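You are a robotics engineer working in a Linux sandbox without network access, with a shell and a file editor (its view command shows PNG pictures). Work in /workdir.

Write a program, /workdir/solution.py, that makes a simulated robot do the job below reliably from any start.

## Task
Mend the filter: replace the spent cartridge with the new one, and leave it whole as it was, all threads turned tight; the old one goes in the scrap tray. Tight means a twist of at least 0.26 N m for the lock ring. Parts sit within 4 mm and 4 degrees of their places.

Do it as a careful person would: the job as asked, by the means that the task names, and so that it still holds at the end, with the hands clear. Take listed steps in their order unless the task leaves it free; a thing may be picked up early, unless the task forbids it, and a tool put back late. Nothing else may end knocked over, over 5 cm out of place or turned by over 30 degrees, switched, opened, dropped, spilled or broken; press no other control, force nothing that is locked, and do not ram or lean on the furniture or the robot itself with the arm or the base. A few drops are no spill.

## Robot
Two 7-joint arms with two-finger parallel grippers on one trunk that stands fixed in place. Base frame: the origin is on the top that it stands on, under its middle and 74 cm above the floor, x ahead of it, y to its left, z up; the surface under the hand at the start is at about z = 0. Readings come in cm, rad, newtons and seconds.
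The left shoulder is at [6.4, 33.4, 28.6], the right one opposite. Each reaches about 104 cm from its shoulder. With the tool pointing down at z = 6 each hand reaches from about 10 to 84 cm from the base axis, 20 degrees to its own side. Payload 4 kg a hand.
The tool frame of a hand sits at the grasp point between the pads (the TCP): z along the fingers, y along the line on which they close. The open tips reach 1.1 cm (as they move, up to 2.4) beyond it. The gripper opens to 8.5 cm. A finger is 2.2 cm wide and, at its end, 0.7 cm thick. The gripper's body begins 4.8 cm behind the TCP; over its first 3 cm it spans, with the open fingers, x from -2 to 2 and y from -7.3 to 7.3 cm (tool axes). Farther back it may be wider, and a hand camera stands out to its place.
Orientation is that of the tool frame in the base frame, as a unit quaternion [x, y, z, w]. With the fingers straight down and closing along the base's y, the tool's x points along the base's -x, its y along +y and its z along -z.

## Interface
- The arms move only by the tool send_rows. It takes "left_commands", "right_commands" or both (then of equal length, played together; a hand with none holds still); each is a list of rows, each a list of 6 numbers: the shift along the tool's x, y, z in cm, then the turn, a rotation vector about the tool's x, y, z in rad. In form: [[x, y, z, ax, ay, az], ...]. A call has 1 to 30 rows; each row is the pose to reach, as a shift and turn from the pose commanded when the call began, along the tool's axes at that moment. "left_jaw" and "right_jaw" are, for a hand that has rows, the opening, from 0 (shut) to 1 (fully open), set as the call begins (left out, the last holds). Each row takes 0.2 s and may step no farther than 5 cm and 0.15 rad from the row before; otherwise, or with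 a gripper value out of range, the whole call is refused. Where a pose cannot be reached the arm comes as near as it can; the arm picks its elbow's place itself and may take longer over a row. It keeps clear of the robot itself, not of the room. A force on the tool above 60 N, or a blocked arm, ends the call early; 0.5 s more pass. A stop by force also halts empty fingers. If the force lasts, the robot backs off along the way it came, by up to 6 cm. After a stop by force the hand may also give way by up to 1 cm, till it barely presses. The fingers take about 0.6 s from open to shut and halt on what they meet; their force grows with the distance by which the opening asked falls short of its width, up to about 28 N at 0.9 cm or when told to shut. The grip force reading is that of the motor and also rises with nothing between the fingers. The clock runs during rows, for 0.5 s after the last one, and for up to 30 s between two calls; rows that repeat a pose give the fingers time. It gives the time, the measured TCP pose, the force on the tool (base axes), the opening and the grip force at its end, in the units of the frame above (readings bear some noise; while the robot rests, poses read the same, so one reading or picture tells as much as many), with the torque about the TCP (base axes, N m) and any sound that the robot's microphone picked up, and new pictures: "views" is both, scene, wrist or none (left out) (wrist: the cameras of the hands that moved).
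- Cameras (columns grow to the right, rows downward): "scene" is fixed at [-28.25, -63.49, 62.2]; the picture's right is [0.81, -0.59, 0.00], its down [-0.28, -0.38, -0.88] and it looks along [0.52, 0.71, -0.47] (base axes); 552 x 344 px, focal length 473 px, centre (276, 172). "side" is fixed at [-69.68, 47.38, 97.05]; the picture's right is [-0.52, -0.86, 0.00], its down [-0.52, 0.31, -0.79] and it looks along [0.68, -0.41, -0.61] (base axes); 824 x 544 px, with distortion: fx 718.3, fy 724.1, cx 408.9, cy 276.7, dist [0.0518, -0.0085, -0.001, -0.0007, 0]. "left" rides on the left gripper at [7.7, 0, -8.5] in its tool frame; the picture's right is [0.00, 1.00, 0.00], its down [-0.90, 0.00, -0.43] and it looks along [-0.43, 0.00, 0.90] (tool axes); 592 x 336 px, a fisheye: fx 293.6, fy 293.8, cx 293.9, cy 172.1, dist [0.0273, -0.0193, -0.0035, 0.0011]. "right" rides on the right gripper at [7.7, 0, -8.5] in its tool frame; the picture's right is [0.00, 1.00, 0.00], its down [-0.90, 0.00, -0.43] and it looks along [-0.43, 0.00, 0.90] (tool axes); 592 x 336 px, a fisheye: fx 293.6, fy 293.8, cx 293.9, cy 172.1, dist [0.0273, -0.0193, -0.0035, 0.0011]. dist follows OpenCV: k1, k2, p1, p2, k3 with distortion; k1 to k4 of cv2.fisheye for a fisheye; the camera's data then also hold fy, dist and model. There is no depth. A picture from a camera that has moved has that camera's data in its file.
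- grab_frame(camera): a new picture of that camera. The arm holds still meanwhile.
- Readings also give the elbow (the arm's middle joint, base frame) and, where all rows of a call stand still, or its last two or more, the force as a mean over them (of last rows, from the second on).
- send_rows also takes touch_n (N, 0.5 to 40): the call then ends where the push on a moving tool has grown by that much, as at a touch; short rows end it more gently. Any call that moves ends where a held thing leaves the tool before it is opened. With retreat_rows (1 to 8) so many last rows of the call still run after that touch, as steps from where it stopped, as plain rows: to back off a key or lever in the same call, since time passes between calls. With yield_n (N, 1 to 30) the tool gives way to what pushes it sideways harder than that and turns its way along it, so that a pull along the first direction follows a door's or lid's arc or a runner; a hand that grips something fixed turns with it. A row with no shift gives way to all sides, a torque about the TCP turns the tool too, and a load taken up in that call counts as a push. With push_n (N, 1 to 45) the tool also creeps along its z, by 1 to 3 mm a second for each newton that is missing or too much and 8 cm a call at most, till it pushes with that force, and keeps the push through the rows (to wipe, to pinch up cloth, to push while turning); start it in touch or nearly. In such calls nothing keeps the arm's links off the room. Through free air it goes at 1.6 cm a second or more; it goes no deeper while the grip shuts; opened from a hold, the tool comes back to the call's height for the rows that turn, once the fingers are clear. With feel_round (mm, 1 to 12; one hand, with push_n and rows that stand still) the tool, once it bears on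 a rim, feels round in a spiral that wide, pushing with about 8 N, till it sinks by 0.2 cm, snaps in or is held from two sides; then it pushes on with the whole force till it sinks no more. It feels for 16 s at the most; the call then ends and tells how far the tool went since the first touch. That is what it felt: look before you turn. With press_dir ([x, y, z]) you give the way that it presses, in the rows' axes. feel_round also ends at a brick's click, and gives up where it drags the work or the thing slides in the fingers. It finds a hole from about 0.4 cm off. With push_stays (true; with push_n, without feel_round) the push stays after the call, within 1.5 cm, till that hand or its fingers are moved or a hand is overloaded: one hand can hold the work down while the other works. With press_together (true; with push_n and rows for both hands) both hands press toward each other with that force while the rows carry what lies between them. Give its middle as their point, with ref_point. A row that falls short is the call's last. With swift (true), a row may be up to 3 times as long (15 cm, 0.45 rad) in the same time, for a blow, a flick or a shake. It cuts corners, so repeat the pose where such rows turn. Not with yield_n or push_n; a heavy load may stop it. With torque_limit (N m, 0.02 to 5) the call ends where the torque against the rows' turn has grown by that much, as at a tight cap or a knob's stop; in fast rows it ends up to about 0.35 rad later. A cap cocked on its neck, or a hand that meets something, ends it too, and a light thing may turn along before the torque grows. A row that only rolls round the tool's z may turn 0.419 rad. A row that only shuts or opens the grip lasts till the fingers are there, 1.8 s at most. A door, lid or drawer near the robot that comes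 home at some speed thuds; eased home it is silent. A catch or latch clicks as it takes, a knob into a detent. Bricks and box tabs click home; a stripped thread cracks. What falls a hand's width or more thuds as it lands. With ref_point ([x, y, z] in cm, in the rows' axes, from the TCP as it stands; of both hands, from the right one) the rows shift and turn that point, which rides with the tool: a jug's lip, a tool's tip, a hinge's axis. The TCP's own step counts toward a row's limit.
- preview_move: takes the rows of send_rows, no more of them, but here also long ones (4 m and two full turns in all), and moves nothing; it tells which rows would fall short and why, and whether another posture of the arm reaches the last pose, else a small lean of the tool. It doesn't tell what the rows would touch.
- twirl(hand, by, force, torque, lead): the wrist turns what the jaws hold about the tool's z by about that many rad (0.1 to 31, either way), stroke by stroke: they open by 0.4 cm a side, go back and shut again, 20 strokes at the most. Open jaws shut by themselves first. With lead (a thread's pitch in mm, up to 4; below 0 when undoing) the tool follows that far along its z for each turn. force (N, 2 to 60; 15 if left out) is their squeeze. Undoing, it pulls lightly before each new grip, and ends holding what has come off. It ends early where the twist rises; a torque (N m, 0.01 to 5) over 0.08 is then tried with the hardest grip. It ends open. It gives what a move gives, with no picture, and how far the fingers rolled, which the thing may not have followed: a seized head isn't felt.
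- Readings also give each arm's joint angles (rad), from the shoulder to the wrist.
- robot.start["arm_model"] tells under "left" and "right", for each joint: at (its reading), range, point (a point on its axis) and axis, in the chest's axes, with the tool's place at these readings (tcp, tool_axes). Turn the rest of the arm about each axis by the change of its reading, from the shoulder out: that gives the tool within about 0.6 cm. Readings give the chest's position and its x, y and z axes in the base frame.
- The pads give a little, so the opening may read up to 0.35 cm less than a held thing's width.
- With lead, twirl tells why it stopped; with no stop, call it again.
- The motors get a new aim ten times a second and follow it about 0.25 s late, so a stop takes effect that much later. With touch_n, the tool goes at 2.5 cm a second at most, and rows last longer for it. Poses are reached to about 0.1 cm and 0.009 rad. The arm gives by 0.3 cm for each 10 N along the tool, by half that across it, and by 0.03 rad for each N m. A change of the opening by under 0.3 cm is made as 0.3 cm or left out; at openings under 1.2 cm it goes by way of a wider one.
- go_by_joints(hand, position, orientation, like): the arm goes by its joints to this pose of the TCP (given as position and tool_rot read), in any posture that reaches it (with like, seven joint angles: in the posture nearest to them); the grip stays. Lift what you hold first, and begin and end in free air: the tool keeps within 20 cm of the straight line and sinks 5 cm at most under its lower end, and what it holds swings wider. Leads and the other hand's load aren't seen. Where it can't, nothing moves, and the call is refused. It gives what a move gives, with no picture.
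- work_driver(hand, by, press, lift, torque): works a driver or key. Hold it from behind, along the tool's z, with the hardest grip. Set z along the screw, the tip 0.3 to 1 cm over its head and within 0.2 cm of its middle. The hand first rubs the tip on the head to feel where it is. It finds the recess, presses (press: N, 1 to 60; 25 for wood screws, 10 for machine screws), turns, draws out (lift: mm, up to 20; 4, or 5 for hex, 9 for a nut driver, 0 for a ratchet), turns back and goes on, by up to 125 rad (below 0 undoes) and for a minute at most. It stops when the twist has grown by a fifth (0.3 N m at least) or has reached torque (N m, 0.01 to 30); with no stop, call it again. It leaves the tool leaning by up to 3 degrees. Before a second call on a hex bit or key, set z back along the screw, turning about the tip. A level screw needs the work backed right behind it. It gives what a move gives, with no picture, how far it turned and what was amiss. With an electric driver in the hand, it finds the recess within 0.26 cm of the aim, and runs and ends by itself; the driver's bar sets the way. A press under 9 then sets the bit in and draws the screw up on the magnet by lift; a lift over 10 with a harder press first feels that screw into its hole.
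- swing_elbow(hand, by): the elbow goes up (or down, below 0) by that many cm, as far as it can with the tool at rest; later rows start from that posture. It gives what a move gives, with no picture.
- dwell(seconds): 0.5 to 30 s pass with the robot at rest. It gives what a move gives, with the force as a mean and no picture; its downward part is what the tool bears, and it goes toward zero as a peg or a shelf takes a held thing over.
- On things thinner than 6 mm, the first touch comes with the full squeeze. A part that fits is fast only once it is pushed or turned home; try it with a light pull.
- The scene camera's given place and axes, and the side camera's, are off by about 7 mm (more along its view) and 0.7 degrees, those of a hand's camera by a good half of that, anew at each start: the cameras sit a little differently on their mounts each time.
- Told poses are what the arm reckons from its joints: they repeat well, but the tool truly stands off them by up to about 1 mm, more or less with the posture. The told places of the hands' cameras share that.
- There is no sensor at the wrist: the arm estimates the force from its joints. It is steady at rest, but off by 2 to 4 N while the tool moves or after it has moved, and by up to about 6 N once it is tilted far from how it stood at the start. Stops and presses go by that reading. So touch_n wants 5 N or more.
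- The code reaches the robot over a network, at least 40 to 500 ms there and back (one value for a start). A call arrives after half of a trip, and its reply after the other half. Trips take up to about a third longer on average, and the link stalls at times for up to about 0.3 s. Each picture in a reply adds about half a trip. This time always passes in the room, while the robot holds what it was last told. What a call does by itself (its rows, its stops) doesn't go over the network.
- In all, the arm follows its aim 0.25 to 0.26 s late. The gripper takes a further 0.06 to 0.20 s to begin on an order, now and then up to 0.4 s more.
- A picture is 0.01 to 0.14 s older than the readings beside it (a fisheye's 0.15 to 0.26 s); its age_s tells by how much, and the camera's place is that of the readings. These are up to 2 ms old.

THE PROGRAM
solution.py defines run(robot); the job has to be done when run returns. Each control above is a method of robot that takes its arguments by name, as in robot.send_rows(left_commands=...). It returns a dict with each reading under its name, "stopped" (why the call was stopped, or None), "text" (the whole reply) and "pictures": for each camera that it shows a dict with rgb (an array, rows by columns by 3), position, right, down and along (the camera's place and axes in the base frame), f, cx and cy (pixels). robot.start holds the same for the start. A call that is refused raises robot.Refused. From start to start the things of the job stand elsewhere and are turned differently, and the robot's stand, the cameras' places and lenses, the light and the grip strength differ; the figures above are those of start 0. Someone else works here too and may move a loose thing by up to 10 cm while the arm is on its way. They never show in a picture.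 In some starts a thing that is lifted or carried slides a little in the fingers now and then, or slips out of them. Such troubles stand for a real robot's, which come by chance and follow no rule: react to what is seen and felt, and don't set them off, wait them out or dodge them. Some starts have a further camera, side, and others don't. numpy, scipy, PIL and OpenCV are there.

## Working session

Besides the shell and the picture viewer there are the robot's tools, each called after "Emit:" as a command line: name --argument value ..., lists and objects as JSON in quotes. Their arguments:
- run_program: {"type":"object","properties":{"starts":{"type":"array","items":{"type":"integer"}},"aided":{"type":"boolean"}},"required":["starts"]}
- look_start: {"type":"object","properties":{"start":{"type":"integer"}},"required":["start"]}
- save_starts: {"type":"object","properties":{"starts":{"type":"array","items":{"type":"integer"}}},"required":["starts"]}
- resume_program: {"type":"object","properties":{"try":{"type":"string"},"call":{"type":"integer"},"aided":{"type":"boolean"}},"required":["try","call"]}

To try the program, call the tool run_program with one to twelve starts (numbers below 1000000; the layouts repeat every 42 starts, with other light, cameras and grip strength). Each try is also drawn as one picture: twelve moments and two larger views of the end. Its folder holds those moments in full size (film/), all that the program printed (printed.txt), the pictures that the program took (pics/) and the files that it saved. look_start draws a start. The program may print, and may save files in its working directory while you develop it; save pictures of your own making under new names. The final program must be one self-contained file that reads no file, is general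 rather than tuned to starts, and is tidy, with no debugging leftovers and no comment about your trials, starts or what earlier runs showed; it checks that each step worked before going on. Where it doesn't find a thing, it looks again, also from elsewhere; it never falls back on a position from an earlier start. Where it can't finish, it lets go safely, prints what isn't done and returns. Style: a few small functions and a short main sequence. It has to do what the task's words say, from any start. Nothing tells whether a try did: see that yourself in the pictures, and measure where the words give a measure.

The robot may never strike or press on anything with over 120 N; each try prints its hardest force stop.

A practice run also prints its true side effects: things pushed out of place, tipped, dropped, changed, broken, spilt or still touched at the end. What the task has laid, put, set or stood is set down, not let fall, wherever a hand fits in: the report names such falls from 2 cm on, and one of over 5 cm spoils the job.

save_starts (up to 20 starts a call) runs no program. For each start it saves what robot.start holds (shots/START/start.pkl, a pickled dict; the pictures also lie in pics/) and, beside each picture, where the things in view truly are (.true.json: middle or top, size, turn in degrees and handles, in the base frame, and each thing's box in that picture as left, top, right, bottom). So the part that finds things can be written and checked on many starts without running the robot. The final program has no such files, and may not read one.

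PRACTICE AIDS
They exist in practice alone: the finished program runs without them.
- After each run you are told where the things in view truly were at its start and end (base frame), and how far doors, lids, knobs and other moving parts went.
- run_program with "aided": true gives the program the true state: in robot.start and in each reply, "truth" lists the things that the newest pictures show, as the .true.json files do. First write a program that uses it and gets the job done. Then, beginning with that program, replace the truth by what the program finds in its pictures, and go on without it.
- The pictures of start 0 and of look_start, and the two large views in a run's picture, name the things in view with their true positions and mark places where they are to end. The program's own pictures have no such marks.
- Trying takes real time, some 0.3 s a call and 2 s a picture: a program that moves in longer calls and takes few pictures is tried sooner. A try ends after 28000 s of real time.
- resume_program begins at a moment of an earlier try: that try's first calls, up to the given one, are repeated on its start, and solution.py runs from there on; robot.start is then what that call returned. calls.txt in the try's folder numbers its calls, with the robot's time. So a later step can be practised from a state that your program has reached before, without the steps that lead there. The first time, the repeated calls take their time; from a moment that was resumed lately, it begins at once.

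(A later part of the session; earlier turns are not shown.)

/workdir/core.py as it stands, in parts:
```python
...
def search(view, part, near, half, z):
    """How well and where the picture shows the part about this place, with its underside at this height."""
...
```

```bash
cd /workdir; cat src/2_vision.py; cat x.py; ls
```

```text
# ---------------------------------------------------------------- seeing

TONES = np.array([[1 / 3, 1, 1], [1 / 3, 0, -2], [1 / 3, -1, 1]])


class View:
    """A picture of a hand's fisheye camera as tones: the logarithms of brightness, warmth (red over blue)
    and redness (red and blue over green), each counted from that of the wooden table."""

    def __init__(self, picture, mount, wood=None):
        self.picture = picture
        self.focal = np.array([picture['f'], picture.get('fy', picture['f'])])
        self.middle = np.array([picture['cx'], picture['cy']])
        self.set_mount(mount)
        smooth = cv2.GaussianBlur(picture['rgb'].astype(np.float32), (0, 0), 0.8)
        self.tones = (np.log(smooth + 8) @ TONES).astype(np.float32)
        if wood is None:
            below = self.sample(level(self.eye, 16, 0.5, 0)).reshape(-1, 3)
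            wood = np.median(below[below[:, 1] > np.nanmedian(below[:, 1]) - 0.1], 0)
        self.wood = wood
        self.tones -= wood

    def set_mount(self, mount):
        """Corrects the camera's told place by a shift and a turn along its own axes."""
        told = np.array([self.picture[k] for k in ('right', 'down', 'along')]).T
        self.axes = told @ Rot.from_rotvec(mount[3:]).as_matrix()
        self.eye = self.picture['position'] + told @ mount[:3]

    def bend(self, angle):
        return angle * (1 + sum(k * angle ** (2 * i + 2) for i, k in enumerate(self.picture['dist'])))

    def pixels(self, points):
        local = (points - self.eye) @ self.axes
        radius = np.maximum(np.linalg.norm(local[..., :2], axis=-1), 1e-9)
        angle = np.arctan2(radius, local[..., 2])
        bent = np.where(angle < 1.3, self.bend(angle), 9.0)
        return local[..., :2] * (bent / radius)[..., None] * self.focal + self.middle

    def rays(self, pixels):
        flat = (pixels - self.middle) / self.focal
        bent = np.maximum(np.linalg.norm(flat, axis=-1), 1e-9)
        angles = np.linspace(0, 1.3, 400)
        angle = np.interp(bent, self.bend(angles), angles)
        local = np.concatenate([flat * (np.sin(angle) / bent)[..., None], np.cos(angle)[..., None]], -1)
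        return local @ self.axes.T

    def sample(self, points):
        """The tones at a 2-d array of points; NaN outside of the picture."""
        return cv2.remap(self.tones, self.pixels(points).astype(np.float32), None, cv2.INTER_LINEAR,
                         borderValue=(np.nan,) * 3)


def likeness(tone, colour):
    """From 0 to 1: how near the tones are to a colour, whatever the light on it."""
    light, warm, red = np.moveaxis(tone, -1, 0)
    distance = np.hypot((warm - colour.warm) / colour.spread, (red - colour.red) / 0.13)
    return np.nan_to_num(np.exp(-distance ** 2)) * (light > -0.9)


def is_wood(tone):
    light, warm, red = np.moveaxis(tone, -1, 0)
    return (light > -0.9) & (warm > -0.24) & (warm < 0.18) & (np.abs(red) < 0.15)


def is_red(tone):
    return (tone[..., 2] > 0.3) & (tone[..., 1] > 0)


def outline(part, pose, eye):
    """Points on a part's round outline as seen from the eye, with their outward and onward directions."""
    axis, outward = tilt(pose).apply(UP), tilt(pose).apply([heading(a) for a in range(0, 360, 4)])
    top = pose[:3] + axis * part.edge + outward * part.radius
    wall_shows = ((eye - top) * outward).sum(1) > 0
    return top - np.outer(wall_shows, axis) * part.wall, outward, np.cross(axis, outward)


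def edges(view, part, pose, span):
    """The pixels where the picture has an edge near the outline, and which of them can be trusted."""
    points, outward, _ = outline(part, pose, view.eye)
    steps, pitch = np.linspace(-span - 0.3, span + 0.3, 71, retstep=True)
    tone = view.sample(points[:, None] + outward[:, None] * steps[:, None])
    blur = max(0.04, span / 10) / pitch
    shades = np.exp(tone @ np.linalg.inv(TONES))
    slope = ndimage.gaussian_filter1d(shades / shades.mean(1, keepdims=True), blur, 1, 1, mode='nearest')
    size = np.nan_to_num(np.linalg.norm(slope, axis=-1)) * blur * 2.5
    like = likeness(tone, part.colour)
    inside, outside = (np.roll(like, int(way * max(0.2, span / 5) / pitch), 1) for way in (1, -1))
    merit = np.tanh(2 * size) * (0.1 + inside) * (1.5 - outside) * np.exp(-(steps / span) ** 2 / 2)
    peaks = (size > np.roll(size, 1, 1)) & (size >= np.roll(size, -1, 1)) & (np.abs(steps) <= span)
    rows, best = np.arange(len(points)), np.argmax(merit * peaks, 1)
    before, peak, after = (size[rows, best + i] for i in (-1, 0, 1))
    shift = (after - before) / np.maximum(2 * (2 * peak - before - after), 1e-6)
    found = points + outward * (steps[best] + np.clip(shift, -1, 1) * pitch)[:, None]
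    return view.pixels(found), peaks[rows, best] & (peak > 0.05) & (inside[rows, best] > 0.15)


def misses(view, part, pose, pixels):
    """By how much the lines of sight through these pixels miss the outline."""
    points, _, onward = outline(part, pose, view.eye)
    normal = np.cross(view.rays(pixels), onward)
    return ((points - view.eye) * normal).sum(1) / np.linalg.norm(normal, axis=1)


def fit(views, part, guess, doubt, spans=(0.5, 0.25, 0.15)):
    """The place and lean that fit the outline best, and the share of the outline that was seen there.
    Entries of the guess and its doubt beyond the fifth are a correction of the camera's mount."""
    guess, doubt = np.array(guess, float), np.array(doubt, float)
    state = np.zeros(len(guess))

    def errors(state):
        values = guess + state * doubt
        for view in views if len(values) > 5 else ():
            view.set_mount(values[5:])
        gaps = [misses(view, part, values, pixels)[good] for view, (pixels, good) in zip(views, seen)]
        scaled = np.concatenate(gaps) / (span / 6)
        return np.r_[np.sign(scaled) * np.sqrt(np.log1p(scaled ** 2)), state]

    for span in spans:
        seen = [edges(view, part, guess + state * doubt, span) for view in views]
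        state = least_squares(errors, state, max_nfev=12).x
        left = errors(state)[:-len(state)]
    return guess + state * doubt, (np.abs(left) < 1.5).sum() / (90 * len(views))


def edge_flow(tone):
    """A complex number for each cell: up to 1 in size on an edge, at twice the angle of the edge's normal."""
    slope = np.nan_to_num(sum(ndimage.gaussian_filter(tone, (1, 1, 0), order) * unit
                              for order, unit in (((1, 0, 0), 1), ((0, 1, 0), 1j))))
    return (slope ** 2).sum(-1) / ((np.abs(slope) ** 2).sum(-1) + 0.03 ** 2)


def mean_under(image, mask, normal=0):
    """The mean of an image under a mask laid at each cell; of an edge flow, its share along this normal."""
    return fftconvolve(image, (mask * np.exp(-2j * normal))[::-1, ::-1] / mask.sum(), 'same').real


def search(view, part, near, half, z):
    """How well and where the picture shows the part about this place, with its underside at this height."""
    cell = 0.15 if part.radius < 5 else 0.25
    grid = level(near, half + part.radius + 1, cell, z + part.edge)
    tone = view.sample(grid)
    around = level((0, 0), cell * round((part.radius + 1) / cell), cell, 0) @ [1, 1j, 0]
    rim = np.exp(-((np.abs(around) - part.radius) / cell) ** 2)
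    face = (np.abs(around) < part.radius) & (np.abs(around) > part.radius * 0.65)
    score = np.maximum(mean_under(edge_flow(tone), rim, np.angle(around)), 0)
    score *= mean_under(likeness(tone, part.colour), face) * (from_place(near, grid) < half)
    best = np.unravel_index(np.argmax(score), score.shape)
    return score[best], np.r_[grid[best][:2], z, 0, 0]


def search_toppled(view, part, near, half, z):
    """A cartridge on its side shows two straight flanks, and its band between two stretches of its own colour."""
    grid, around = level(near, half + 5, 0.2, z + part.grip), level((0, 0), 4.4, 0.2, 0)
    flow, top = edge_flow(view.sample(grid)), view.sample(grid + UP * 1.7)
    coloured, banded = likeness(top, part.colour), likeness(top, part.band)
    found = []
    for turn in range(0, 360, 8):
        along, across = around @ heading(turn), np.abs(around @ heading(turn + 90))
        flanks = np.exp(-((across - 2.1 - 0.07 * along) / 0.3) ** 2) * (np.abs(along + 1) < 3)
        score = mean_under(flow, flanks, np.radians(turn + 90)).clip(0) * (from_place(near, grid) < half)
        for image, start, end in ((coloured, -3.6, 0), (banded, 0.5, 1.4), (coloured, 1.8, 2.6)):
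            score *= np.sqrt(mean_under(image, (along > start) & (along < end) & (across < 1.2)).clip(0))
        best = np.unravel_index(np.argmax(score), score.shape)
        found.append((score[best], *at(grid[best], z), 0, 0, turn))
    score, *pose = max(found)
    return score, np.array(pose)


def unevenness(view, part, pose):
    """How the brightness varies across the border of a part's top, all round. An inner edge raises it."""
    circles = [tilt(pose).apply([heading(a) * radius + UP * part.edge for a in range(0, 360, 10)])
               for radius in part.radius - np.linspace(0.25, 0.75, 6)]
    return np.ptp(view.sample(pose[:3] + circles)[..., 0], axis=0)


def is_empty_neck(view, pose):
    return abs(pose[2] - NEW.seat) < 4 and np.percentile(unevenness(view, NEW, pose), 65) > 0.11


def has_knob(view, part, pose):
    """Tells the lid, by its blue knob, from the sieve."""
    top = pose[:3] + tilt(pose).apply(UP) * (part.edge - LID.edge + KNOB_TOP)
    return np.median(view.sample(top + level((0, 0), 0.8, 0.4, 0))[..., 1]) < PALE.warm - 2 * PALE.spread


def turn_of(view, part, pose):
    """The direction of a part's tab or spokes, or NaN if the marks by which it is known don't show."""
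    if part in (LID, SIEVE) and has_knob(view, part, pose) != (part is LID):
        return np.nan
    if part is NEW and is_empty_neck(view, pose):
        return np.nan
    if not part.spokes:
        return 0.0
    count, height, start, end, beside, contrast = part.spokes
    along, across = np.meshgrid(np.linspace(start, end, 12), np.linspace(-beside, beside, 19))
    patch = np.stack([along, across, np.full_like(along, height)], -1).reshape(-1, 3)
    points = np.array([(tilt(pose) * about_vertical(angle)).apply(patch) for angle in range(360)])
    profile = view.sample(pose[:3] + points)[..., 0].reshape(360, 19, 12).mean(2)
    sharpness = np.sqrt(np.nan_to_num(np.diff(profile) ** 2) @ np.hanning(20)[1:-1]).reshape(count, -1).mean(0)
    sharpness = ndimage.gaussian_filter1d(sharpness, 6 / count, mode='wrap')
    return float(np.argmax(sharpness)) if sharpness.max() - np.median(sharpness) > contrast else np.nan


def settle(view, part, pose, z):
    """Takes a pose as level at this height, if it is so within what one picture can tell."""
    top = pose[:3] + tilt(pose).apply(UP) * part.edge
    sight = top - view.eye
    if tilt(pose).magnitude() > 0.4 / part.radius or abs(pose[2] - z) > 0.1 * np.linalg.norm(sight) / part.radius:
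        return pose
    return np.r_[at(top + sight * (z + part.edge - top[2]) / sight[2], z), 0, 0]


def locate(view, part, near, half, z, least_score=0.25):
    """The part's pose, if the picture shows it about here with its underside at this height."""
    if part.lying:
        score, pose = search_toppled(view, part, near, half, z)
        return pose if score > 0.78 * least_score else None
    score, guess = search(view, part, near, half, z)
    if score < least_score:
        return None
    flat, flat_share = fit([view], part, guess, (0.5, 0.5, 0, 0, 0))
    free, free_share = fit([view], part, guess, (0.5, 0.5, 1, 0.1, 0.1), (0.8, 0.5, 0.25, 0.15))
    if max(flat_share, free_share) < 0.45:
        return None
    pose = flat if flat_share > 0.75 * free_share or free[2] < -0.3 else settle(view, part, free, z)
    return np.r_[pose, turn_of(view, part, pose)]


def recognise(view, part, near, half, z):
    """The part's pose, if the picture clearly shows both its outline and its marks."""
    pose = locate(view, part, near, half, z, 0.45)
    return pose if pose is not None and np.isfinite(pose[5]) and abs(pose[2] - z) < 3 else None


def locate_tray(view, near):
    """The middle of the red tray's floor, or None."""
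    grid = level(near, 24, 0.25, TRAY_RIM)
    labels, count = ndimage.label(ndimage.binary_opening(is_red(view.sample(grid)), np.ones((3, 3))))
    found = []
    for label in range(1, count + 1):
        middle, sides, _ = cv2.minAreaRect(grid[labels == label][:, :2].astype(np.float32))
        if 10 < min(sides) < 13.5 and 12 < max(sides) < 15.5:
            found.append(at(middle, TRAY_FLOOR))
    return min(found, key=lambda place: from_place(near, place), default=None)
def run(robot):
    robot.start.setdefault('arm_model', {k: {'point': [[0, 0, 0], [6.3, 33.4 * s, 0]]} for k, s in (('left', 1), ('right', -1))})
    robot.start.update(robot.dwell(seconds=0.5))
    scene = Scene(robot); _D['rd'] = scene.left.readings; h = scene.right; yaw = h.yaw
    def truth():
        h.call('grab_frame', camera='right'); T = {t['name']: t for t in h.readings['truth']}
        r, c = T['lock ring'], T.get('new cartridge') or T['water filter']
        return np.array(r['centre']), r['tilt'], np.array(c['centre'])
    for d, a in ((0.2, 0), (0.2, 90), (0.3, 180), (0.3, 270), (0.45, 0), (0.45, 90), (0.6, 180), (0.6, 270)):
        h.go(at((16.5, 3), 18.05), yaw, step=1)
        r, t, c = truth(); off = at(r - h.position, 0); end = at((16.5, 3), 15.05) - off + heading(a + yaw) * d
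        h.go(end + UP * 3, yaw)
        s = h.move(end - UP * 1.2, yaw, step=0.4, touch_n=7, yield_n=4); r, t, c = truth()
        print(d, a, 'dz %.2f' % (h.position[2] - 15.05), 'ring', r, t, 'cart', c, 'F', h.read('contact_force'))
        if h.position[2] > 15.4:
            t0 = h.readings['time']; s = h.send([[0] * 6] * 4, push_n=8, feel_round=6); r, t, c = truth()
            print('    feel: dz %.2f' % (h.position[2] - 15.05), 'ring', r, t, 'cart', c, '%.0fs' % (h.readings['time'] - t0), (s or '')[:150])
        h.go(at(h.position, 18.05), yaw, step=1)
__pycache__
a1.py
core.py
data.py
dbg.py
e1.py
e2.py
ev.py
ev1.py
ev2.py
ev3.py
ev4.py
ev5.py
ev6.py
ev7.py
ev8.py
ev9.py
exp_free.py
exp_hard.py
hg.pk
hg.py
hg2.py
lib0.py
load.py
ly.py
m.png
mk.sh
mont.py
motion.py
neck.pk
neck.py
neck2.py
ov.py
pics
pl.py
res.py
res2.py
ring.py
ringcrop.py
runs
scan.py
shots
show.py
sm.py
solution.py
src
src_ctx4
src_ctx5
src_ctx6
src_ctx7
start0
sub.py
t1.py
t2.py
tab.py
table.py
v
vision.py
x.py
```

```bash
cd /workdir; ls runs | sed 's/_start.*//' | uniq -c | tail -25; cat runs/048_start92/log.txt | head -90; cat sm.py
```

```text
      1 034
      4 035
      6 036
     12 037
      1 038
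     12 039
      1 040
     12 041
      1 042
      1 043
      1 044
      1 045
      1 046
      1 047
     12 048
      1 049
      1 050
      1 051
      1 052
      1 053
      1 054
      1 055
      1 056
      8 057
      1 058
  21.8   v006 lid [16.49  3.05 16.9 ] tilt 0 turn 0 err [-0.01  0.05  0.  ] tilt 0 yaw -90.0 
  51.0   v012 lid [16.53  3.04 16.9 ] tilt 0 turn 0 err [0.03 0.04 0.  ] tilt 0 yaw -90.0 
  51.0   v012 new [ 15.1  -10.82   0.  ] tilt 0 turn 45 err [-0.1   0.08  0.  ] tilt 0 yaw 44.0 
  63.3 WAY lid aside left yaw -15 -15 pitch 0 w 2.95 goal [ 26. -18.   0.] room 5.4 previews 1
  64.6   v013 lid [16.52  3.06 16.9 ] tilt 0 turn 0 err [0.02 0.06 0.  ] tilt 0 yaw -90.0 
  67.9   v014 lid [16.51  3.06 16.9 ] tilt 0 turn 0 err [0.01 0.06 0.  ] tilt 0 yaw -90.0 
  70.7   v015 lid [16.5   3.02 16.9 ] tilt 0 turn 0 err [0.   0.02 0.  ] tilt 0 yaw -90.0 
  81.5   hang lid used [0. 0. 0.] true [0.11 0.04 0.06] 0
  94.4   stop send_rows left [ 26.   -18.08   4.28] w 2.96 stopped in row 11 (left hand): the force on the tool changed by as much as was asked; the  
  99.2   v017 lid [ 26.08 -18.05   0.  ] tilt 0 turn 0 err [-0.02  0.05  0.  ] tilt 0 yaw -91.0 
 105.6   v018 sie [16.48  3.02 15.6 ] tilt 0 turn 31 err [-0.02  0.02 -0.  ] tilt 0 yaw -90.0 
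 107.1 WAY sieve aside left yaw 45 45 pitch 0 w 1.76 goal [34. 25.  0.] room 4.7 previews 1
 108.6   v019 sie [16.5   3.03 15.6 ] tilt 0 turn 30 err [-0.    0.03 -0.  ] tilt 0 yaw -90.0 
 112.0   v020 sie [16.51  3.02 15.6 ] tilt 0 turn 30 err [ 0.01  0.02 -0.  ] tilt 0 yaw -90.0 
 114.8   v021 sie [16.5   3.05 15.6 ] tilt 0 turn 30 err [ 0.    0.05 -0.  ] tilt 0 yaw -90.0 
 126.0   hang sie used [0. 0. 0.] true [-0.11 -0.06  0.03] 0
 139.3   stop send_rows left [34.03 24.97  3.06] w 1.76 stopped in row 10 (left hand): the force on the tool changed by as much as was asked; the  
 144.1   v023 sie [33.97 24.97  0.  ] tilt 0 turn 30 err [0.07 0.07 0.  ] tilt 0 yaw -90.0 
 169.4   v025 loc [16.51  3.08 12.4 ] tilt 0 turn 0 err [0.01 0.08 0.  ] tilt 0 yaw -90.0 
 177.7 WAY lock ring aside right yaw 15 45 pitch 0 w 5.9 goal [-1. 16.  0.] room 2.5 previews 1
 179.4   v026 loc [16.46  3.03 12.4 ] tilt 0 turn 0 err [-0.04  0.03  0.  ] tilt 0 yaw -90.0 
 184.1   v027 loc [16.46  3.02 12.4 ] tilt 0 turn 0 err [-0.04  0.02  0.  ] tilt 0 yaw -90.0 
 186.9   v028 loc [16.46  3.03 12.4 ] tilt 0 turn 0 err [-0.04  0.03  0.  ] tilt 0 yaw -90.0 
 246.0   stop twirl right [16.54  2.96 15.68] w 5.84 it has come off its thread and is still held -11.17
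 254.4   hang loc used [0. 0. 0.] true [-0.05 -0.1  -0.04] 1
 268.2   stop send_rows right [-0.94 15.94  2.23] w 5.84 stopped in row 10 (right hand): the force on the tool changed by as much as was asked; the 
 272.8   v030 loc [-0.98 15.92  0.  ] tilt 0 turn 0 err [-0.08  0.02  0.  ] tilt 0 yaw 122.0 
 309.3   v032 spe [16.57  3.05  6.7 ] tilt 0 turn 90 err [0.07 0.05 0.  ] tilt 0 yaw -90.0 
 326.4 WAY spent cartridge in the scrap tray right yaw -90.0 -120.0 pitch 0 w 1.0 goal [16.53 19.54  0.4 ] room 1.3 previews 1
 333.3   v035 spe [16.53  3.07  6.7 ] tilt 0 turn 90 err [0.03 0.07 0.  ] tilt 0 yaw -90.0 
 337.3   v036 spe [16.5   3.09  6.7 ] tilt 0 turn 90 err [-0.    0.09  0.  ] tilt 0 yaw -90.0 
 340.1   v037 spe [16.47  3.08  6.7 ] tilt 0 turn 90 err [-0.03  0.08  0.  ] tilt 0 yaw -90.0 
 352.9   hang spe used [0. 0. 0.] true [-0.03 -0.07 -0.01] 0
 363.4   stop send_rows right [16.37 19.55 10.11] w 1.01 stopped in row 10 (right hand): the force on the tool changed by as much as was asked; the 
 368.4   v039 spe [16.34 19.58  0.4 ] tilt 0 turn 62 err [-0.06  0.08 -0.  ] tilt 0 yaw -120.0 
 383.1 WAY new cartridge in the filter left yaw 45.0 90.0 pitch 0 w 1.0 goal [16.47  3.08  6.7 ] room 2.5 previews 1
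 383.1   v040 fil [16.5   3.05  0.  ] tilt 0 turn 0 err [0.   0.05 0.  ] tilt 0 yaw -90.0 
 385.9   v041 new [ 15.18 -10.88   0.  ] tilt 0 turn 44 err [-0.02  0.02  0.  ] tilt 0 yaw 44.0 
 392.5   v042 new [ 15.19 -10.91   0.  ] tilt 0 turn 44 err [-0.01 -0.01  0.  ] tilt 0 yaw 44.0 
 395.4   v043 new [ 15.21 -10.88   0.  ] tilt 0 turn 44 err [0.01 0.02 0.  ] tilt 0 yaw 44.0 
 406.5   hang new used [0. 0. 0.] true [ 0.06  0.01 -0.06] 0
 416.1   stop send_rows left [16.48  3.03 16.48] w 1.01 stopped in row 3 (left hand): the force on the tool changed by as much as was asked; the c 
 421.1   v045 new [16.48  3.14  6.7 ] tilt 0 turn 90 err [-0.02  0.04  0.  ] tilt 0 yaw 90.0 
 433.5 WAY lock ring in the filter right yaw 45 15.0 pitch 0 w 5.9 goal [16.48  3.14 12.85] room 2.5 previews 1
 433.5   v046 fil [16.45  3.07  0.  ] tilt 0 turn 0 err [-0.05  0.07  0.  ] tilt 0 yaw -90.0 
 436.6   v047 loc [-0.96 16.    0.  ] tilt 0 turn 0 err [-0.06  0.1   0.  ] tilt 0 yaw 122.0 
 446.3   v048 loc [-0.98 15.97  0.  ] tilt 0 turn 0 err [-0.08  0.07  0.  ] tilt 0 yaw 122.0 
 449.1   v049 loc [-0.98 15.96  0.  ] tilt 0 turn 0 err [-0.08  0.06  0.  ] tilt 0 yaw 122.0 
 461.3   hang loc used [0. 0. 0.] true [ 0.05  0.   -0.09] 0
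 469.7   stop send_rows right [16.47  3.04 15.06] w 5.84 stopped in row 10 (right hand): the force on the tool changed by as much as was asked; the 
 474.3   v051 loc [16.44  2.98 12.85] tilt 0 turn 0 err [-0.06 -0.02  0.05] tilt 0 yaw 92.0 
 480.6   v052 loc [16.48  3.01 12.85] tilt 0 turn 0 err [-0.02  0.01  0.05] tilt 0 yaw 92.0 
 485.1   v053 loc [16.48  3.   12.85] tilt 0 turn 0 err [-0.02 -0.    0.05] tilt 0 yaw 92.0 
 488.0   v054 loc [16.47  2.98 12.85] tilt 0 turn 0 err [-0.03 -0.02  0.05] tilt 0 yaw 92.0 
 536.8   stop twirl right [16.57  3.04 14.62] w 7.43 the twist at the wrist rose to the torque asked for 9.233
 551.8   v055 loc [16.49  3.01 12.4 ] tilt 0 turn 0 err [-0.01  0.01  0.  ] tilt 0 yaw -92.0 
 556.5   v056 loc [16.48  3.01 12.4 ] tilt 0 turn 0 err [-0.02  0.01  0.  ] tilt 0 yaw -92.0 
 559.4   v057 loc [16.48  2.99 12.4 ] tilt 0 turn 0 err [-0.02 -0.01  0.  ] tilt 0 yaw -92.0 
 573.8   stop send_rows left [21.82  9.27 19.44] w 0.0 stopped in row 7 (left hand): the force on the tool changed by as much as was asked; the c 
 592.6 TWISTS 0.48
 608.6 TWISTS 0.71
 624.7 TWISTS 0.62
 654.8 WAY sieve in the filter left yaw 45 46.0 pitch 0 w 1.76 goal [16.48  2.99 15.6 ] room 4.7 previews 1
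 654.8   v058 fil [16.52  2.99  0.  ] tilt 0 turn 0 err [0.02 0.02 0.  ] tilt 0 yaw -91.0 
 658.3   v059 sie [33.94 24.97  0.  ] tilt 0 turn 30 err [0.04 0.07 0.  ] tilt 0 yaw -90.0 
 667.6   v060 sie [33.97 24.97  0.  ] tilt 0 turn 30 err [0.07 0.07 0.  ] tilt 0 yaw -90.0 
 670.5   v061 sie [33.97 24.97  0.  ] tilt 0 turn 30 err [0.07 0.07 0.  ] tilt 0 yaw -90.0 
 682.9   hang sie used [0. 0. 0.] true [-0.09 -0.03 -0.03] 1
 690.0   stop send_rows left [16.56  3.   18.71] w 1.76 stopped in row 10 (left hand): the force on the tool changed by as much as was asked; the  
 694.6   v063 sie [16.51  3.   15.6 ] tilt 0 turn 31 err [ 0.01 -0.   -0.  ] tilt 0 yaw -89.0 
 700.6 WAY lid in the filter left yaw -15 -15.0 pitch 0 w 2.95 goal [16.51  3.   16.9 ] room 5.3 previews 1
 700.6   v064 sie [16.49  3.01 15.6 ] tilt 0 turn 32 err [-0.01  0.01 -0.  ] tilt 0 yaw -89.0 
 703.7   v065 lid [ 26.09 -18.03   0.  ] tilt 0 turn 0 err [-0.01  0.07  0.  ] tilt 0 yaw -91.0 
 712.6   v066 lid [ 26.06 -18.05   0.  ] tilt 0 turn 0 err [-0.04  0.05  0.  ] tilt 0 yaw -91.0 
 715.4   v067 lid [ 26.07 -18.03   0.  ] tilt 0 turn 0 err [-0.03  0.07  0.  ] tilt 0 yaw -91.0 
 727.4   hang lid used [0. 0. 0.] true [ 0.02  0.04 -0.03] 0
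 733.4   stop send_rows left [16.47  3.06 21.21] w 2.96 stopped in row 10 (left hand): the force on the tool changed by as much as was asked; the  
 738.2   v069 lid [16.49  3.15 16.9 ] tilt 0 turn 0 err [-0.01  0.05  0.  ] tilt 0 yaw -91.0 
import sys,glob,re,os; from load import *
for run in sorted(r for a in sys.argv[1:] for r in glob.glob(f'runs/{a}*')):
    L=open(run+'/log.txt').read().split('\n') if os.path.exists(run+'/log.txt') else []
    print('==',run[5:],L[-2][:6] if len(L)>1 else '')
    w=[]
    for l in L:
        if ' WAY ' in l:
            m=re.search(r'WAY (\w+).* (left|right) yaw (\S+) (\S+) pitch (\S+) w (\S+) goal \[(.*?)\] room (\S+) previews (\d+)',l)
            g=[round(float(x)) for x in m[7].split()]
            w.append('%s:%s%.0f%s%s r%s%s'%(m[1][:3],m[2][0],float(m[3]),'' if m[5]=='0' else 'p'+m[5],'@%d,%d'%tuple(g[:2]) if g[2]==0 and 'aside' in l else '',m[8],'' if m[9]=='1' else ' n'+m[9]))
        elif 'BAD' in l or 'NOWAY' in l or ('stop' in l and 'as much as was asked' not in l and 'twirl' not in l) or (' hang ' in l and not re.search(r'used \[[-0. ]*\]',l) and 'used [0.   0.   0.14]' not in l): print('  ',re.sub(r' +',' ',l)[:150])
        elif 'TWISTS' in l: print('  ',re.sub(r' +',' ',l)[:200])
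    print('  ',' | '.join(w))
    last=None; out=[]
    for f in sorted(glob.glob(f'{run}/v*.pkl')):
        d=pickle.load(open(f,'rb')); T={t['name']:t for t in d['truth'] or []}
        if 'lock ring' in T and 'water filter' in T and abs(T['lock ring']['centre'][2]-13.3)<0.15:
            k=(round((T['lock ring']['yaw']-T['water filter']['yaw']+90)%180-90),round(T['water filter']['yaw']))
            if k!=last: out.append(k)
            last=k
    print('   ring/body',out)
```

```bash
cd /workdir; cat > dz.py <<'E'
import glob,re,numpy as np,collections
np.set_printoptions(precision=2,suppress=True,linewidth=200)
E={'lid':21.2,'sie':18.7,'loc':15.05,'new':16.4}
R=collections.defaultdict(list)
for run in sorted(glob.glob('runs/03[79]*')+glob.glob('runs/041*')+glob.glob('runs/048*')):
    cur=None; used=0
    for l in open(run+'/log.txt'):
        m=re.search(r'WAY (\w+).* in the filter (left|right) .* pitch (\S+)',l)
        if m: cur=m[1][:3]; p=m[3]; hg=None; continue
        if 'WAY' in l: cur=None
        if cur and ' hang ' in l: hg=re.findall(r'\[(.*?)\]',l)
        if cur and hg and 'stop send_rows' in l:
            z=float(re.search(r'\[(.*?)\]',l)[1].split()[2]); u=np.array(hg[0].split(),float)
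            pit=0 if p=='0' else abs(float(p.split(',')[-1]))
            dz=z-E[cur]-0.7*pit+u[2]
            R[cur].append(dz)
            if abs(dz)>0.3 or any(u): print(run,cur,p,'dz %.2f'%dz,hg,l[-60:].strip()[:0])
            cur=None
for k,v in R.items(): print(k,len(v),np.percentile(v,[0,5,50,95,100]))
E
python dz.py
```

```text
runs/037_start45 new 0 dz -14.24 [' 0.25 -0.09 -0.33', '0.3 1.7', '0. 0. 0.', '-0.03  0.19  1.04'] 
runs/037_start49 new 0,-0.4 dz 0.01 ['-0.03 -0.02 -0.03', '2.5 0.4', '-0.02  0.37  0.28', ' 0.   -0.08 -0.01'] 
runs/037_start49 loc 0 dz -0.05 ['-0.1   0.06  0.01', ' 0.  -0.3', ' 0.  0. -0.', '-0.13 -0.06  0.06'] 
runs/037_start49 sie 0 dz -0.02 ['-0.03  0.11 -0.06', ' 0.2 -0.4', '0. 0. 0.', '-0.05 -0.04 -0.09'] 
runs/037_start49 lid 0 dz -0.02 [' 0.01 -0.04 -0.04', ' 0.1 -0.3', '0. 0. 0.', ' 0.04  0.03 -0.01'] 
runs/037_start50 new 0 dz -0.01 [' 0.05  0.08 -0.01', '0.7 0.6', '0. 0. 0.', '-0.03  0.1   0.03'] 
runs/037_start50 loc 0 dz -0.02 ['-0.18 -0.01  0.04', '-1.   0.4', ' 0.  0. -0.', '-0.01 -0.02  0.04'] 
runs/037_start50 sie 0 dz 0.01 [' 0.05 -0.08 -0.06', ' 0.5 -0.3', '0. 0. 0.', '-0.08 -0.05 -0.04'] 
runs/037_start50 lid 0 dz 0.01 ['0.03 0.01 0.05', ' 0.7 -0.1', '0. 0. 0.', '-0.06  0.02  0.07'] 
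runs/037_start51 new 0,-0.4 dz 0.02 ['-0.07 -0.1  -0.07', '1.7 0.7', '-0.02  0.41  0.28', '-0.09 -0.27 -0.03'] 
runs/037_start51 loc 0 dz -0.05 [' 0.03 -0.04 -0.01', '-0.   0.6', ' 0.  0. -0.', ' 0.03  0.01 -0.04'] 
runs/037_start51 sie 0 dz 0.04 [' 0.03 -0.04  0.06', '-0.4  0.3', '0. 0. 0.', '-0.03  0.01  0.  '] 
runs/037_start51 lid 0 dz 0.01 ['-0.01  0.04 -0.02', '0.  0.4', '0. 0. 0.', ' 0.12 -0.06  0.  '] 
runs/037_start52 new 0 dz 0.05 ['-0.09  0.15  0.06', '2.4 0.3', '0. 0. 0.', '-0.01  0.03  0.06'] 
runs/037_start52 loc 0 dz -0.04 ['-0.02  0.03 -0.03', '-0.5 -0.1', ' 0.  0. -0.', '-0.05 -0.17 -0.03'] 
runs/037_start52 sie 0 dz -0.04 [' 0.   -0.01 -0.05', '-0.1 -0.2', '0. 0. 0.', ' 0.13  0.03 -0.06'] 
runs/037_start52 lid 0 dz -0.06 [' 0.    0.04 -0.03', ' 0.3 -0.3', '0. 0. 0.', '-0.07 -0.08 -0.03'] 
runs/037_start56 new 0 dz 0.05 ['0.01 0.01 0.05', ' 0.5 -0.4', '0. 0. 0.', ' 0.03  0.05 -0.03'] 
runs/037_start56 loc 0 dz -0.00 ['0.02 0.04 0.05', '0.  0.4', ' 0.  0. -0.', '0.01 0.02 0.01'] 
runs/037_start56 sie 0 dz 0.02 [' 0.03 -0.03  0.03', '0.5 0. ', '0. 0. 0.', ' 0.15 -0.02  0.03'] 
runs/037_start56 lid 0 dz 0.03 ['-0.05 -0.03  0.06', '0.3 0.3', '0. 0. 0.', ' 0.03 -0.02  0.05'] 
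runs/037_start63 new 0,-0.2 dz 0.05 ['-0.22 -0.03  0.03', '0.5 1.5', '0.   0.   0.14', '-0.19  0.05 -0.03'] 
runs/037_start63 loc 0 dz -0.00 ['-0.1   0.05  0.05', '-0.6 -0.3', ' 0.  0. -0.', '-0.1   0.01 -0.02'] 
runs/037_start63 sie 0 dz -0.02 [' 0.13 -0.06 -0.01', '-0.5 -0.6', '0. 0. 0.', ' 0.05 -0.09  0.  '] 
runs/037_start63 lid 0 dz 0.01 ['-0.01  0.09  0.05', '-0.3 -0. ', '0. 0. 0.', '-0.07  0.06  0.03'] 
runs/037_start70 new 0,-0.2 dz -0.02 [' 0.24 -0.01 -0.02', ' 0.2 -1.9', '0.   0.   0.14', ' 0.01  0.   -0.  '] 
runs/037_start70 loc 0 dz -0.00 ['0.02 0.02 0.02', '-0.4  0.3', ' 0.  0. -0.', '-0.04 -0.05  0.02'] 
runs/037_start70 sie 0 dz 0.00 [' 0.01 -0.03  0.04', '-0.3 -0.1', '0. 0. 0.', '0.01 0.05 0.  '] 
runs/037_start70 lid 0 dz -0.01 ['-0.01 -0.05  0.03', '-0.1  0. ', '0. 0. 0.', '0.04 0.02 0.07'] 
runs/037_start77 new 0 dz 0.05 [' 0.01 -0.05  0.06', ' 2.1 -0.1', '0. 0. 0.', ' 0.02 -0.19  0.02'] 
runs/037_start77 loc 0 dz -0.01 ['-0.06 -0.08  0.01', '-0.  -0.3', ' 0.  0. -0.', '-0.07  0.02 -0.04'] 
runs/037_start77 sie 0 dz 0.06 ['-0.08  0.11 -0.02', ' 0.1 -0.4', '0. 0. 0.', '-0.16  0.04 -0.06'] 
runs/037_start77 lid 0 dz -0.02 ['-0.04 -0.09 -0.03', '-0.  -0.2', '0. 0. 0.', '-0.04 -0.02 -0.01'] 
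runs/037_start84 new 0 dz 0.05 [' 0.1  -0.01  0.06', ' 0.7 -1.1', '0. 0. 0.', '0.03 0.05 0.01'] 
runs/037_start84 loc 0 dz 0.01 ['-0.09  0.04 -0.  ', '-0.2  0.1', ' 0.  0. -0.', '-0.07 -0.03 -0.06'] 
runs/037_start84 sie 0 dz 0.02 ['-0.04  0.14  0.04', '-0.3  0. ', '0. 0. 0.', '-0.02  0.   -0.04'] 
runs/037_start84 lid 0 dz -0.04 [' 0.03 -0.07  0.01', '0.1 0.1', '0. 0. 0.', '-0.02  0.    0.04'] 
runs/037_start91 new 0,-0.4 dz 0.04 ['-0.   -0.14  0.05', '2.7 0.2', '-0.02  0.42  0.28', ' 0.06 -0.38  0.  '] 
runs/037_start91 loc 0 dz 0.01 ['-0.    0.06 -0.06', '-0.   0.4', ' 0.  0. -0.', '-0.02 -0.07 -0.1 '] 
runs/037_start91 sie 0 dz 0.01 [' 0.05  0.07 -0.06', '-0.3 -0.6', '0. 0. 0.', ' 0.05 -0.02 -0.02'] 
runs/037_start91 lid 0 dz 0.02 [' 0.05 -0.09  0.04', ' 0.2 -0.6', '0. 0. 0.', ' 0.01 -0.11  0.02'] 
runs/037_start98 new 0 dz 0.03 ['-0.01  0.17 -0.  ', '1.8 0.5', '0. 0. 0.', '-0.01  0.09 -0.01'] 
runs/037_start98 loc 0 dz -0.02 ['-0.02 -0.05  0.07', ' 0.8 -0.7', ' 0.  0. -0.', '-0.11  0.03  0.1 '] 
runs/037_start98 sie 0 dz 0.05 ['-0.03 -0.1   0.09', ' 0.1 -0.6', '0. 0. 0.', '-0.1   0.02  0.  '] 
runs/037_start98 lid 0 dz -0.01 [' 0.02 -0.08 -0.64', '-0.   0.3', '-0.04  0.08  0.64', '-0.07  0.03 -0.68'] 
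runs/039_start53 new 0 dz 0.04 ['0.05 0.11 0.08', '1.7 0.1', '0. 0. 0.', ' 0.06 -0.07  0.  '] 
runs/039_start53 loc 0 dz -0.06 ['-0.   -0.01 -0.02', '-0.5 -0.1', ' 0.  0. -0.', ' 0.08 -0.08  0.05'] 
runs/039_start53 sie 0 dz -0.02 ['-0.05  0.02 -0.05', '-0.1 -0. ', '0. 0. 0.', ' 0.06 -0.03 -0.07'] 
runs/039_start53 lid 0 dz 0.03 ['-0.05 -0.07  0.  ', '-0.6  0.1', '0. 0. 0.', '-0.11  0.01  0.02'] 
runs/039_start54 new 0 dz 0.03 ['-0.01  0.12  0.03', '1.9 0.3', '0. 0. 0.', '-0.03 -0.02 -0.06'] 
runs/039_start54 loc 0,-0.2 dz -0.07 ['-0.07  0.06 -0.03', '-0.2 -1. ', '0.   0.   0.14', '-0.04 -0.01 -0.04'] 
runs/039_start54 sie 0 dz 0.00 ['-0.05  0.08  0.02', '-0.4  0.1', '0. 0. 0.', '-0.04 -0.01  0.05'] 
runs/039_start54 lid 0 dz 0.03 ['0.03 0.01 0.01', ' 0.1 -0.1', '0. 0. 0.', '-0.04  0.03 -0.04'] 
runs/039_start55 new 0 dz 0.06 [' 0.09  0.   -0.01', '-1.  -0.3', '0. 0. 0.', '0.01 0.18 0.03'] 
runs/039_start55 loc 0 dz -0.00 ['-0.03 -0.08  0.07', '0.2 0.1', ' 0.  0. -0.', '0.07 0.02 0.06'] 
runs/039_start55 sie 0 dz 0.03 ['-0.03  0.11  0.03', '0.3 0.2', '0. 0. 0.', '-0.09  0.09 -0.04'] 
runs/039_start55 lid 0 dz -0.03 [' 0.03 -0.11 -0.07', '-0.7  0.2', '0. 0. 0.', ' 0.13  0.03 -0.02'] 
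runs/039_start57 new 0 dz 0.05 ['0.08 0.12 0.06', '0.9 0.5', '0. 0. 0.', '0.   0.04 0.02'] 
runs/039_start57 loc 0 dz -0.09 [' 0.05  0.02 -0.04', ' 0.3 -0.1', ' 0.  0. -0.', '0.13 0.   0.04'] 
runs/039_start57 sie 0 dz -0.03 [' 0.04  0.05 -0.02', '-0.1 -0. ', '0. 0. 0.', '-0.01 -0.03  0.02'] 
runs/039_start57 lid 0 dz 0.01 ['-0.02  0.01  0.01', ' 0.2 -0.3', '0. 0. 0.', '-0.1   0.05 -0.01'] 
runs/039_start58 new 0 dz 0.03 ['-0.05  0.1  -0.01', '0.5 0.1', '0. 0. 0.', ' 0.02  0.08 -0.07'] 
runs/039_start58 loc 0 dz 0.01 ['-0.07  0.01  0.06', '-0.3 -0.3', ' 0.  0. -0.', '-0.06  0.08  0.  '] 
runs/039_start58 sie 0 dz 0.04 ['0.02 0.08 0.11', ' 0.2 -0.3', '0. 0. 0.', ' 0.07 -0.01  0.08'] 
runs/039_start58 lid 0 dz 0.03 [' 0.02 -0.09  0.03', ' 0.2 -0.3', '0. 0. 0.', '-0.01  0.03  0.02'] 
runs/039_start59 new 0 dz 0.02 ['-0.01  0.07 -0.03', '0.3 0.2', '0. 0. 0.', '-0.04  0.05 -0.01'] 
runs/039_start59 loc 0 dz -0.03 ['-0.1   0.02 -0.03', '-0.6  0.1', ' 0.  0. -0.', ' 0.06  0.04 -0.02'] 
runs/039_start59 sie 0 dz 0.03 [' 0.01 -0.01 -0.3 ', '-0.2  0.2', '0. 0. 0.', ' 0.14 -0.02 -0.31'] 
runs/039_start59 lid 0 dz -0.00 [' 0.02 -0.05 -0.04', '-0.2 -0.1', '0. 0. 0.', ' 0.09 -0.02  0.03'] 
runs/039_start60 new 0 dz 0.05 ['-0.04  0.01  0.07', ' 0.3 -0.1', '0. 0. 0.', '-0.06 -0.01  0.05'] 
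runs/039_start60 loc 0 dz -0.02 [' 0.11 -0.05  0.  ', ' 0.1 -0. ', ' 0.  0. -0.', ' 0.14 -0.03  0.03'] 
runs/039_start60 sie 0 dz 0.02 ['-0.03  0.01  0.04', ' 0.4 -0. ', '0. 0. 0.', ' 0.01 -0.04  0.02'] 
runs/039_start60 lid 0 dz 0.01 [' 0.01 -0.09  0.04', '-0.5 -0.3', '0. 0. 0.', '-0.02 -0.06  0.03'] 
runs/039_start61 new 0 dz 0.10 ['0.01 0.16 0.1 ', '1.7 0.3', '0. 0. 0.', '-0.02  0.08  0.  '] 
runs/039_start61 loc 0 dz -0.04 ['-0.07  0.11  0.26', ' 0.1 -0.1', ' 0.  0. -0.', '-0.13 -0.03  0.28'] 
runs/039_start61 sie 0 dz 0.06 [' 0.1  -0.03 -0.6 ', ' 0.4 -0.6', '-0.07  0.05  0.6 ', '-0.03  0.01 -0.61'] 
runs/039_start61 lid 0 dz 0.01 ['-0.    0.11  0.04', ' 0.5 -0.2', '0. 0. 0.', '-0.03  0.02 -0.02'] 
runs/039_start62 new 0 dz 0.00 [' 0.04  0.05 -0.03', '0.3 0.1', '0. 0. 0.', '-0.01  0.08 -0.06'] 
runs/039_start62 loc 0 dz -0.04 [' 0.01 -0.   -0.03', '-0.4  1. ', ' 0.  0. -0.', ' 0.18  0.05 -0.05'] 
runs/039_start62 sie 0 dz 0.04 ['-0.03  0.08 -0.05', '0.1 0. ', '0. 0. 0.', '-0.08  0.02 -0.12'] 
runs/039_start62 lid 0 dz 0.00 ['-0.01 -0.14  0.01', '0.2 0.1', '0. 0. 0.', ' 0.08 -0.07  0.04'] 
runs/039_start64 new 0 dz 2.96 [' 0.02  0.24 -0.57', ' 2.2 -0.2', '-0.01  0.39  0.  ', '-0.08  0.06 -0.75'] 
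runs/039_start64 new 0 dz 0.06 ['-0.04  0.24  0.11', '1.9 0.3', '0. 0. 0.', '-0.1   0.08  0.02'] 
runs/039_start64 loc 0 dz -0.01 ['-0.04  0.05  0.26', ' 0.3 -0.3', ' 0.  0. -0.', '-0.1  -0.02  0.27'] 
runs/039_start64 sie 0 dz 0.05 [' 0.02 -0.05  0.04', '0.2 0. ', '0. 0. 0.', '-0.05  0.05 -0.05'] 
runs/039_start64 lid 0 dz 0.05 ['0.06 0.03 0.06', ' 0.  -0.3', '0. 0. 0.', ' 0.02 -0.02  0.06'] 
runs/039_start65 new 0 dz -0.04 [' 0.05 -0.07  0.02', '-0.2 -0.6', '0. 0. 0.', '0.07 0.07 0.09'] 
runs/039_start65 loc 0 dz 0.01 [' 0.01 -0.06  0.03', ' 0.4 -0.1', ' 0.  0. -0.', '-0.1   0.   -0.04'] 
runs/039_start65 sie 0 dz -0.05 [' 0.02 -0.06 -0.09', ' 0.3 -1.1', '0. 0. 0.', '-0.01 -0.08 -0.05'] 
runs/039_start65 lid 0 dz -0.01 [' 0.03  0.03 -0.02', '-0.1  0.2', '0. 0. 0.', '-0.01  0.1   0.03'] 
runs/039_start66 new 0 dz 0.08 ['-0.    0.23  0.09', ' 2.  -0.7', '0. 0. 0.', '-0.02  0.09  0.03'] 
runs/039_start66 loc 0 dz -0.06 [' 0.08 -0.06 -0.08', '-0.3  0.5', ' 0.  0. -0.', ' 0.04 -0.03 -0.08'] 
runs/039_start66 sie 0 dz 0.03 ['-0.06 -0.07  0.09', '0.1 0.4', '0. 0. 0.', ' 0.04 -0.08  0.07'] 
runs/039_start66 lid 0 dz -0.02 ['-0.13  0.08 -0.06', '0.6 0.6', '0. 0. 0.', ' 0.02  0.11 -0.08'] 
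runs/041_start68 new 0 dz 0.09 [' 0.    0.   -0.31', '-0.01  0.16 -0.35'] 
runs/041_start68 loc 0 dz -0.02 ['0.   0.   0.27', ' 0.1  -0.02  0.27'] 
runs/041_start73 new 0,-0.2 dz 0.43 ['0. 0. 0.', ' 0.03  0.06 -0.08'] 
runs/041_start73 sie 0 dz 4.62 [' 0.    0.   -0.56', '-0.03  0.05 -0.61'] 
runs/041_start73 lid 0 dz -0.01 [' 0.   0.  -0.7', ' 0.03  0.04 -0.67'] 
runs/041_start76 sie 0 dz 0.05 [' 0.    0.   -0.31', '-0.06 -0.08 -0.32'] 
runs/041_start78 sie 0 dz -0.03 [' 0.   0.  -0.5', '-0.03  0.06 -0.45'] 
runs/048_start87 lid 0 dz -0.04 [' 0.    0.   -0.44', ' 0.01  0.15 -0.4 '] 
runs/048_start90 new 0,-0.2 dz 6.60 ['0. 0. 0.', ' 0.14 -0.44 -0.2 '] 
runs/048_start90 new 0 dz 0.37 [' 0.    0.   -0.73', '-0.02  0.15 -1.06'] 
runs/048_start94 new 0 dz 4.04 ['0. 0. 0.', '-0.01 -0.05 -0.01'] 
runs/048_start94 new 0 dz 4.40 ['0. 0. 0.', ' 0.07 -0.02 -0.06'] 
new 51 [-14.24  -0.07   0.04   3.5    6.6 ]
loc 46 [-0.27 -0.08 -0.02  0.02  0.03]
sie 47 [-0.05 -0.04  0.01  0.06  4.62]
lid 46 [-0.09 -0.05  0.01  0.07  0.09]
```

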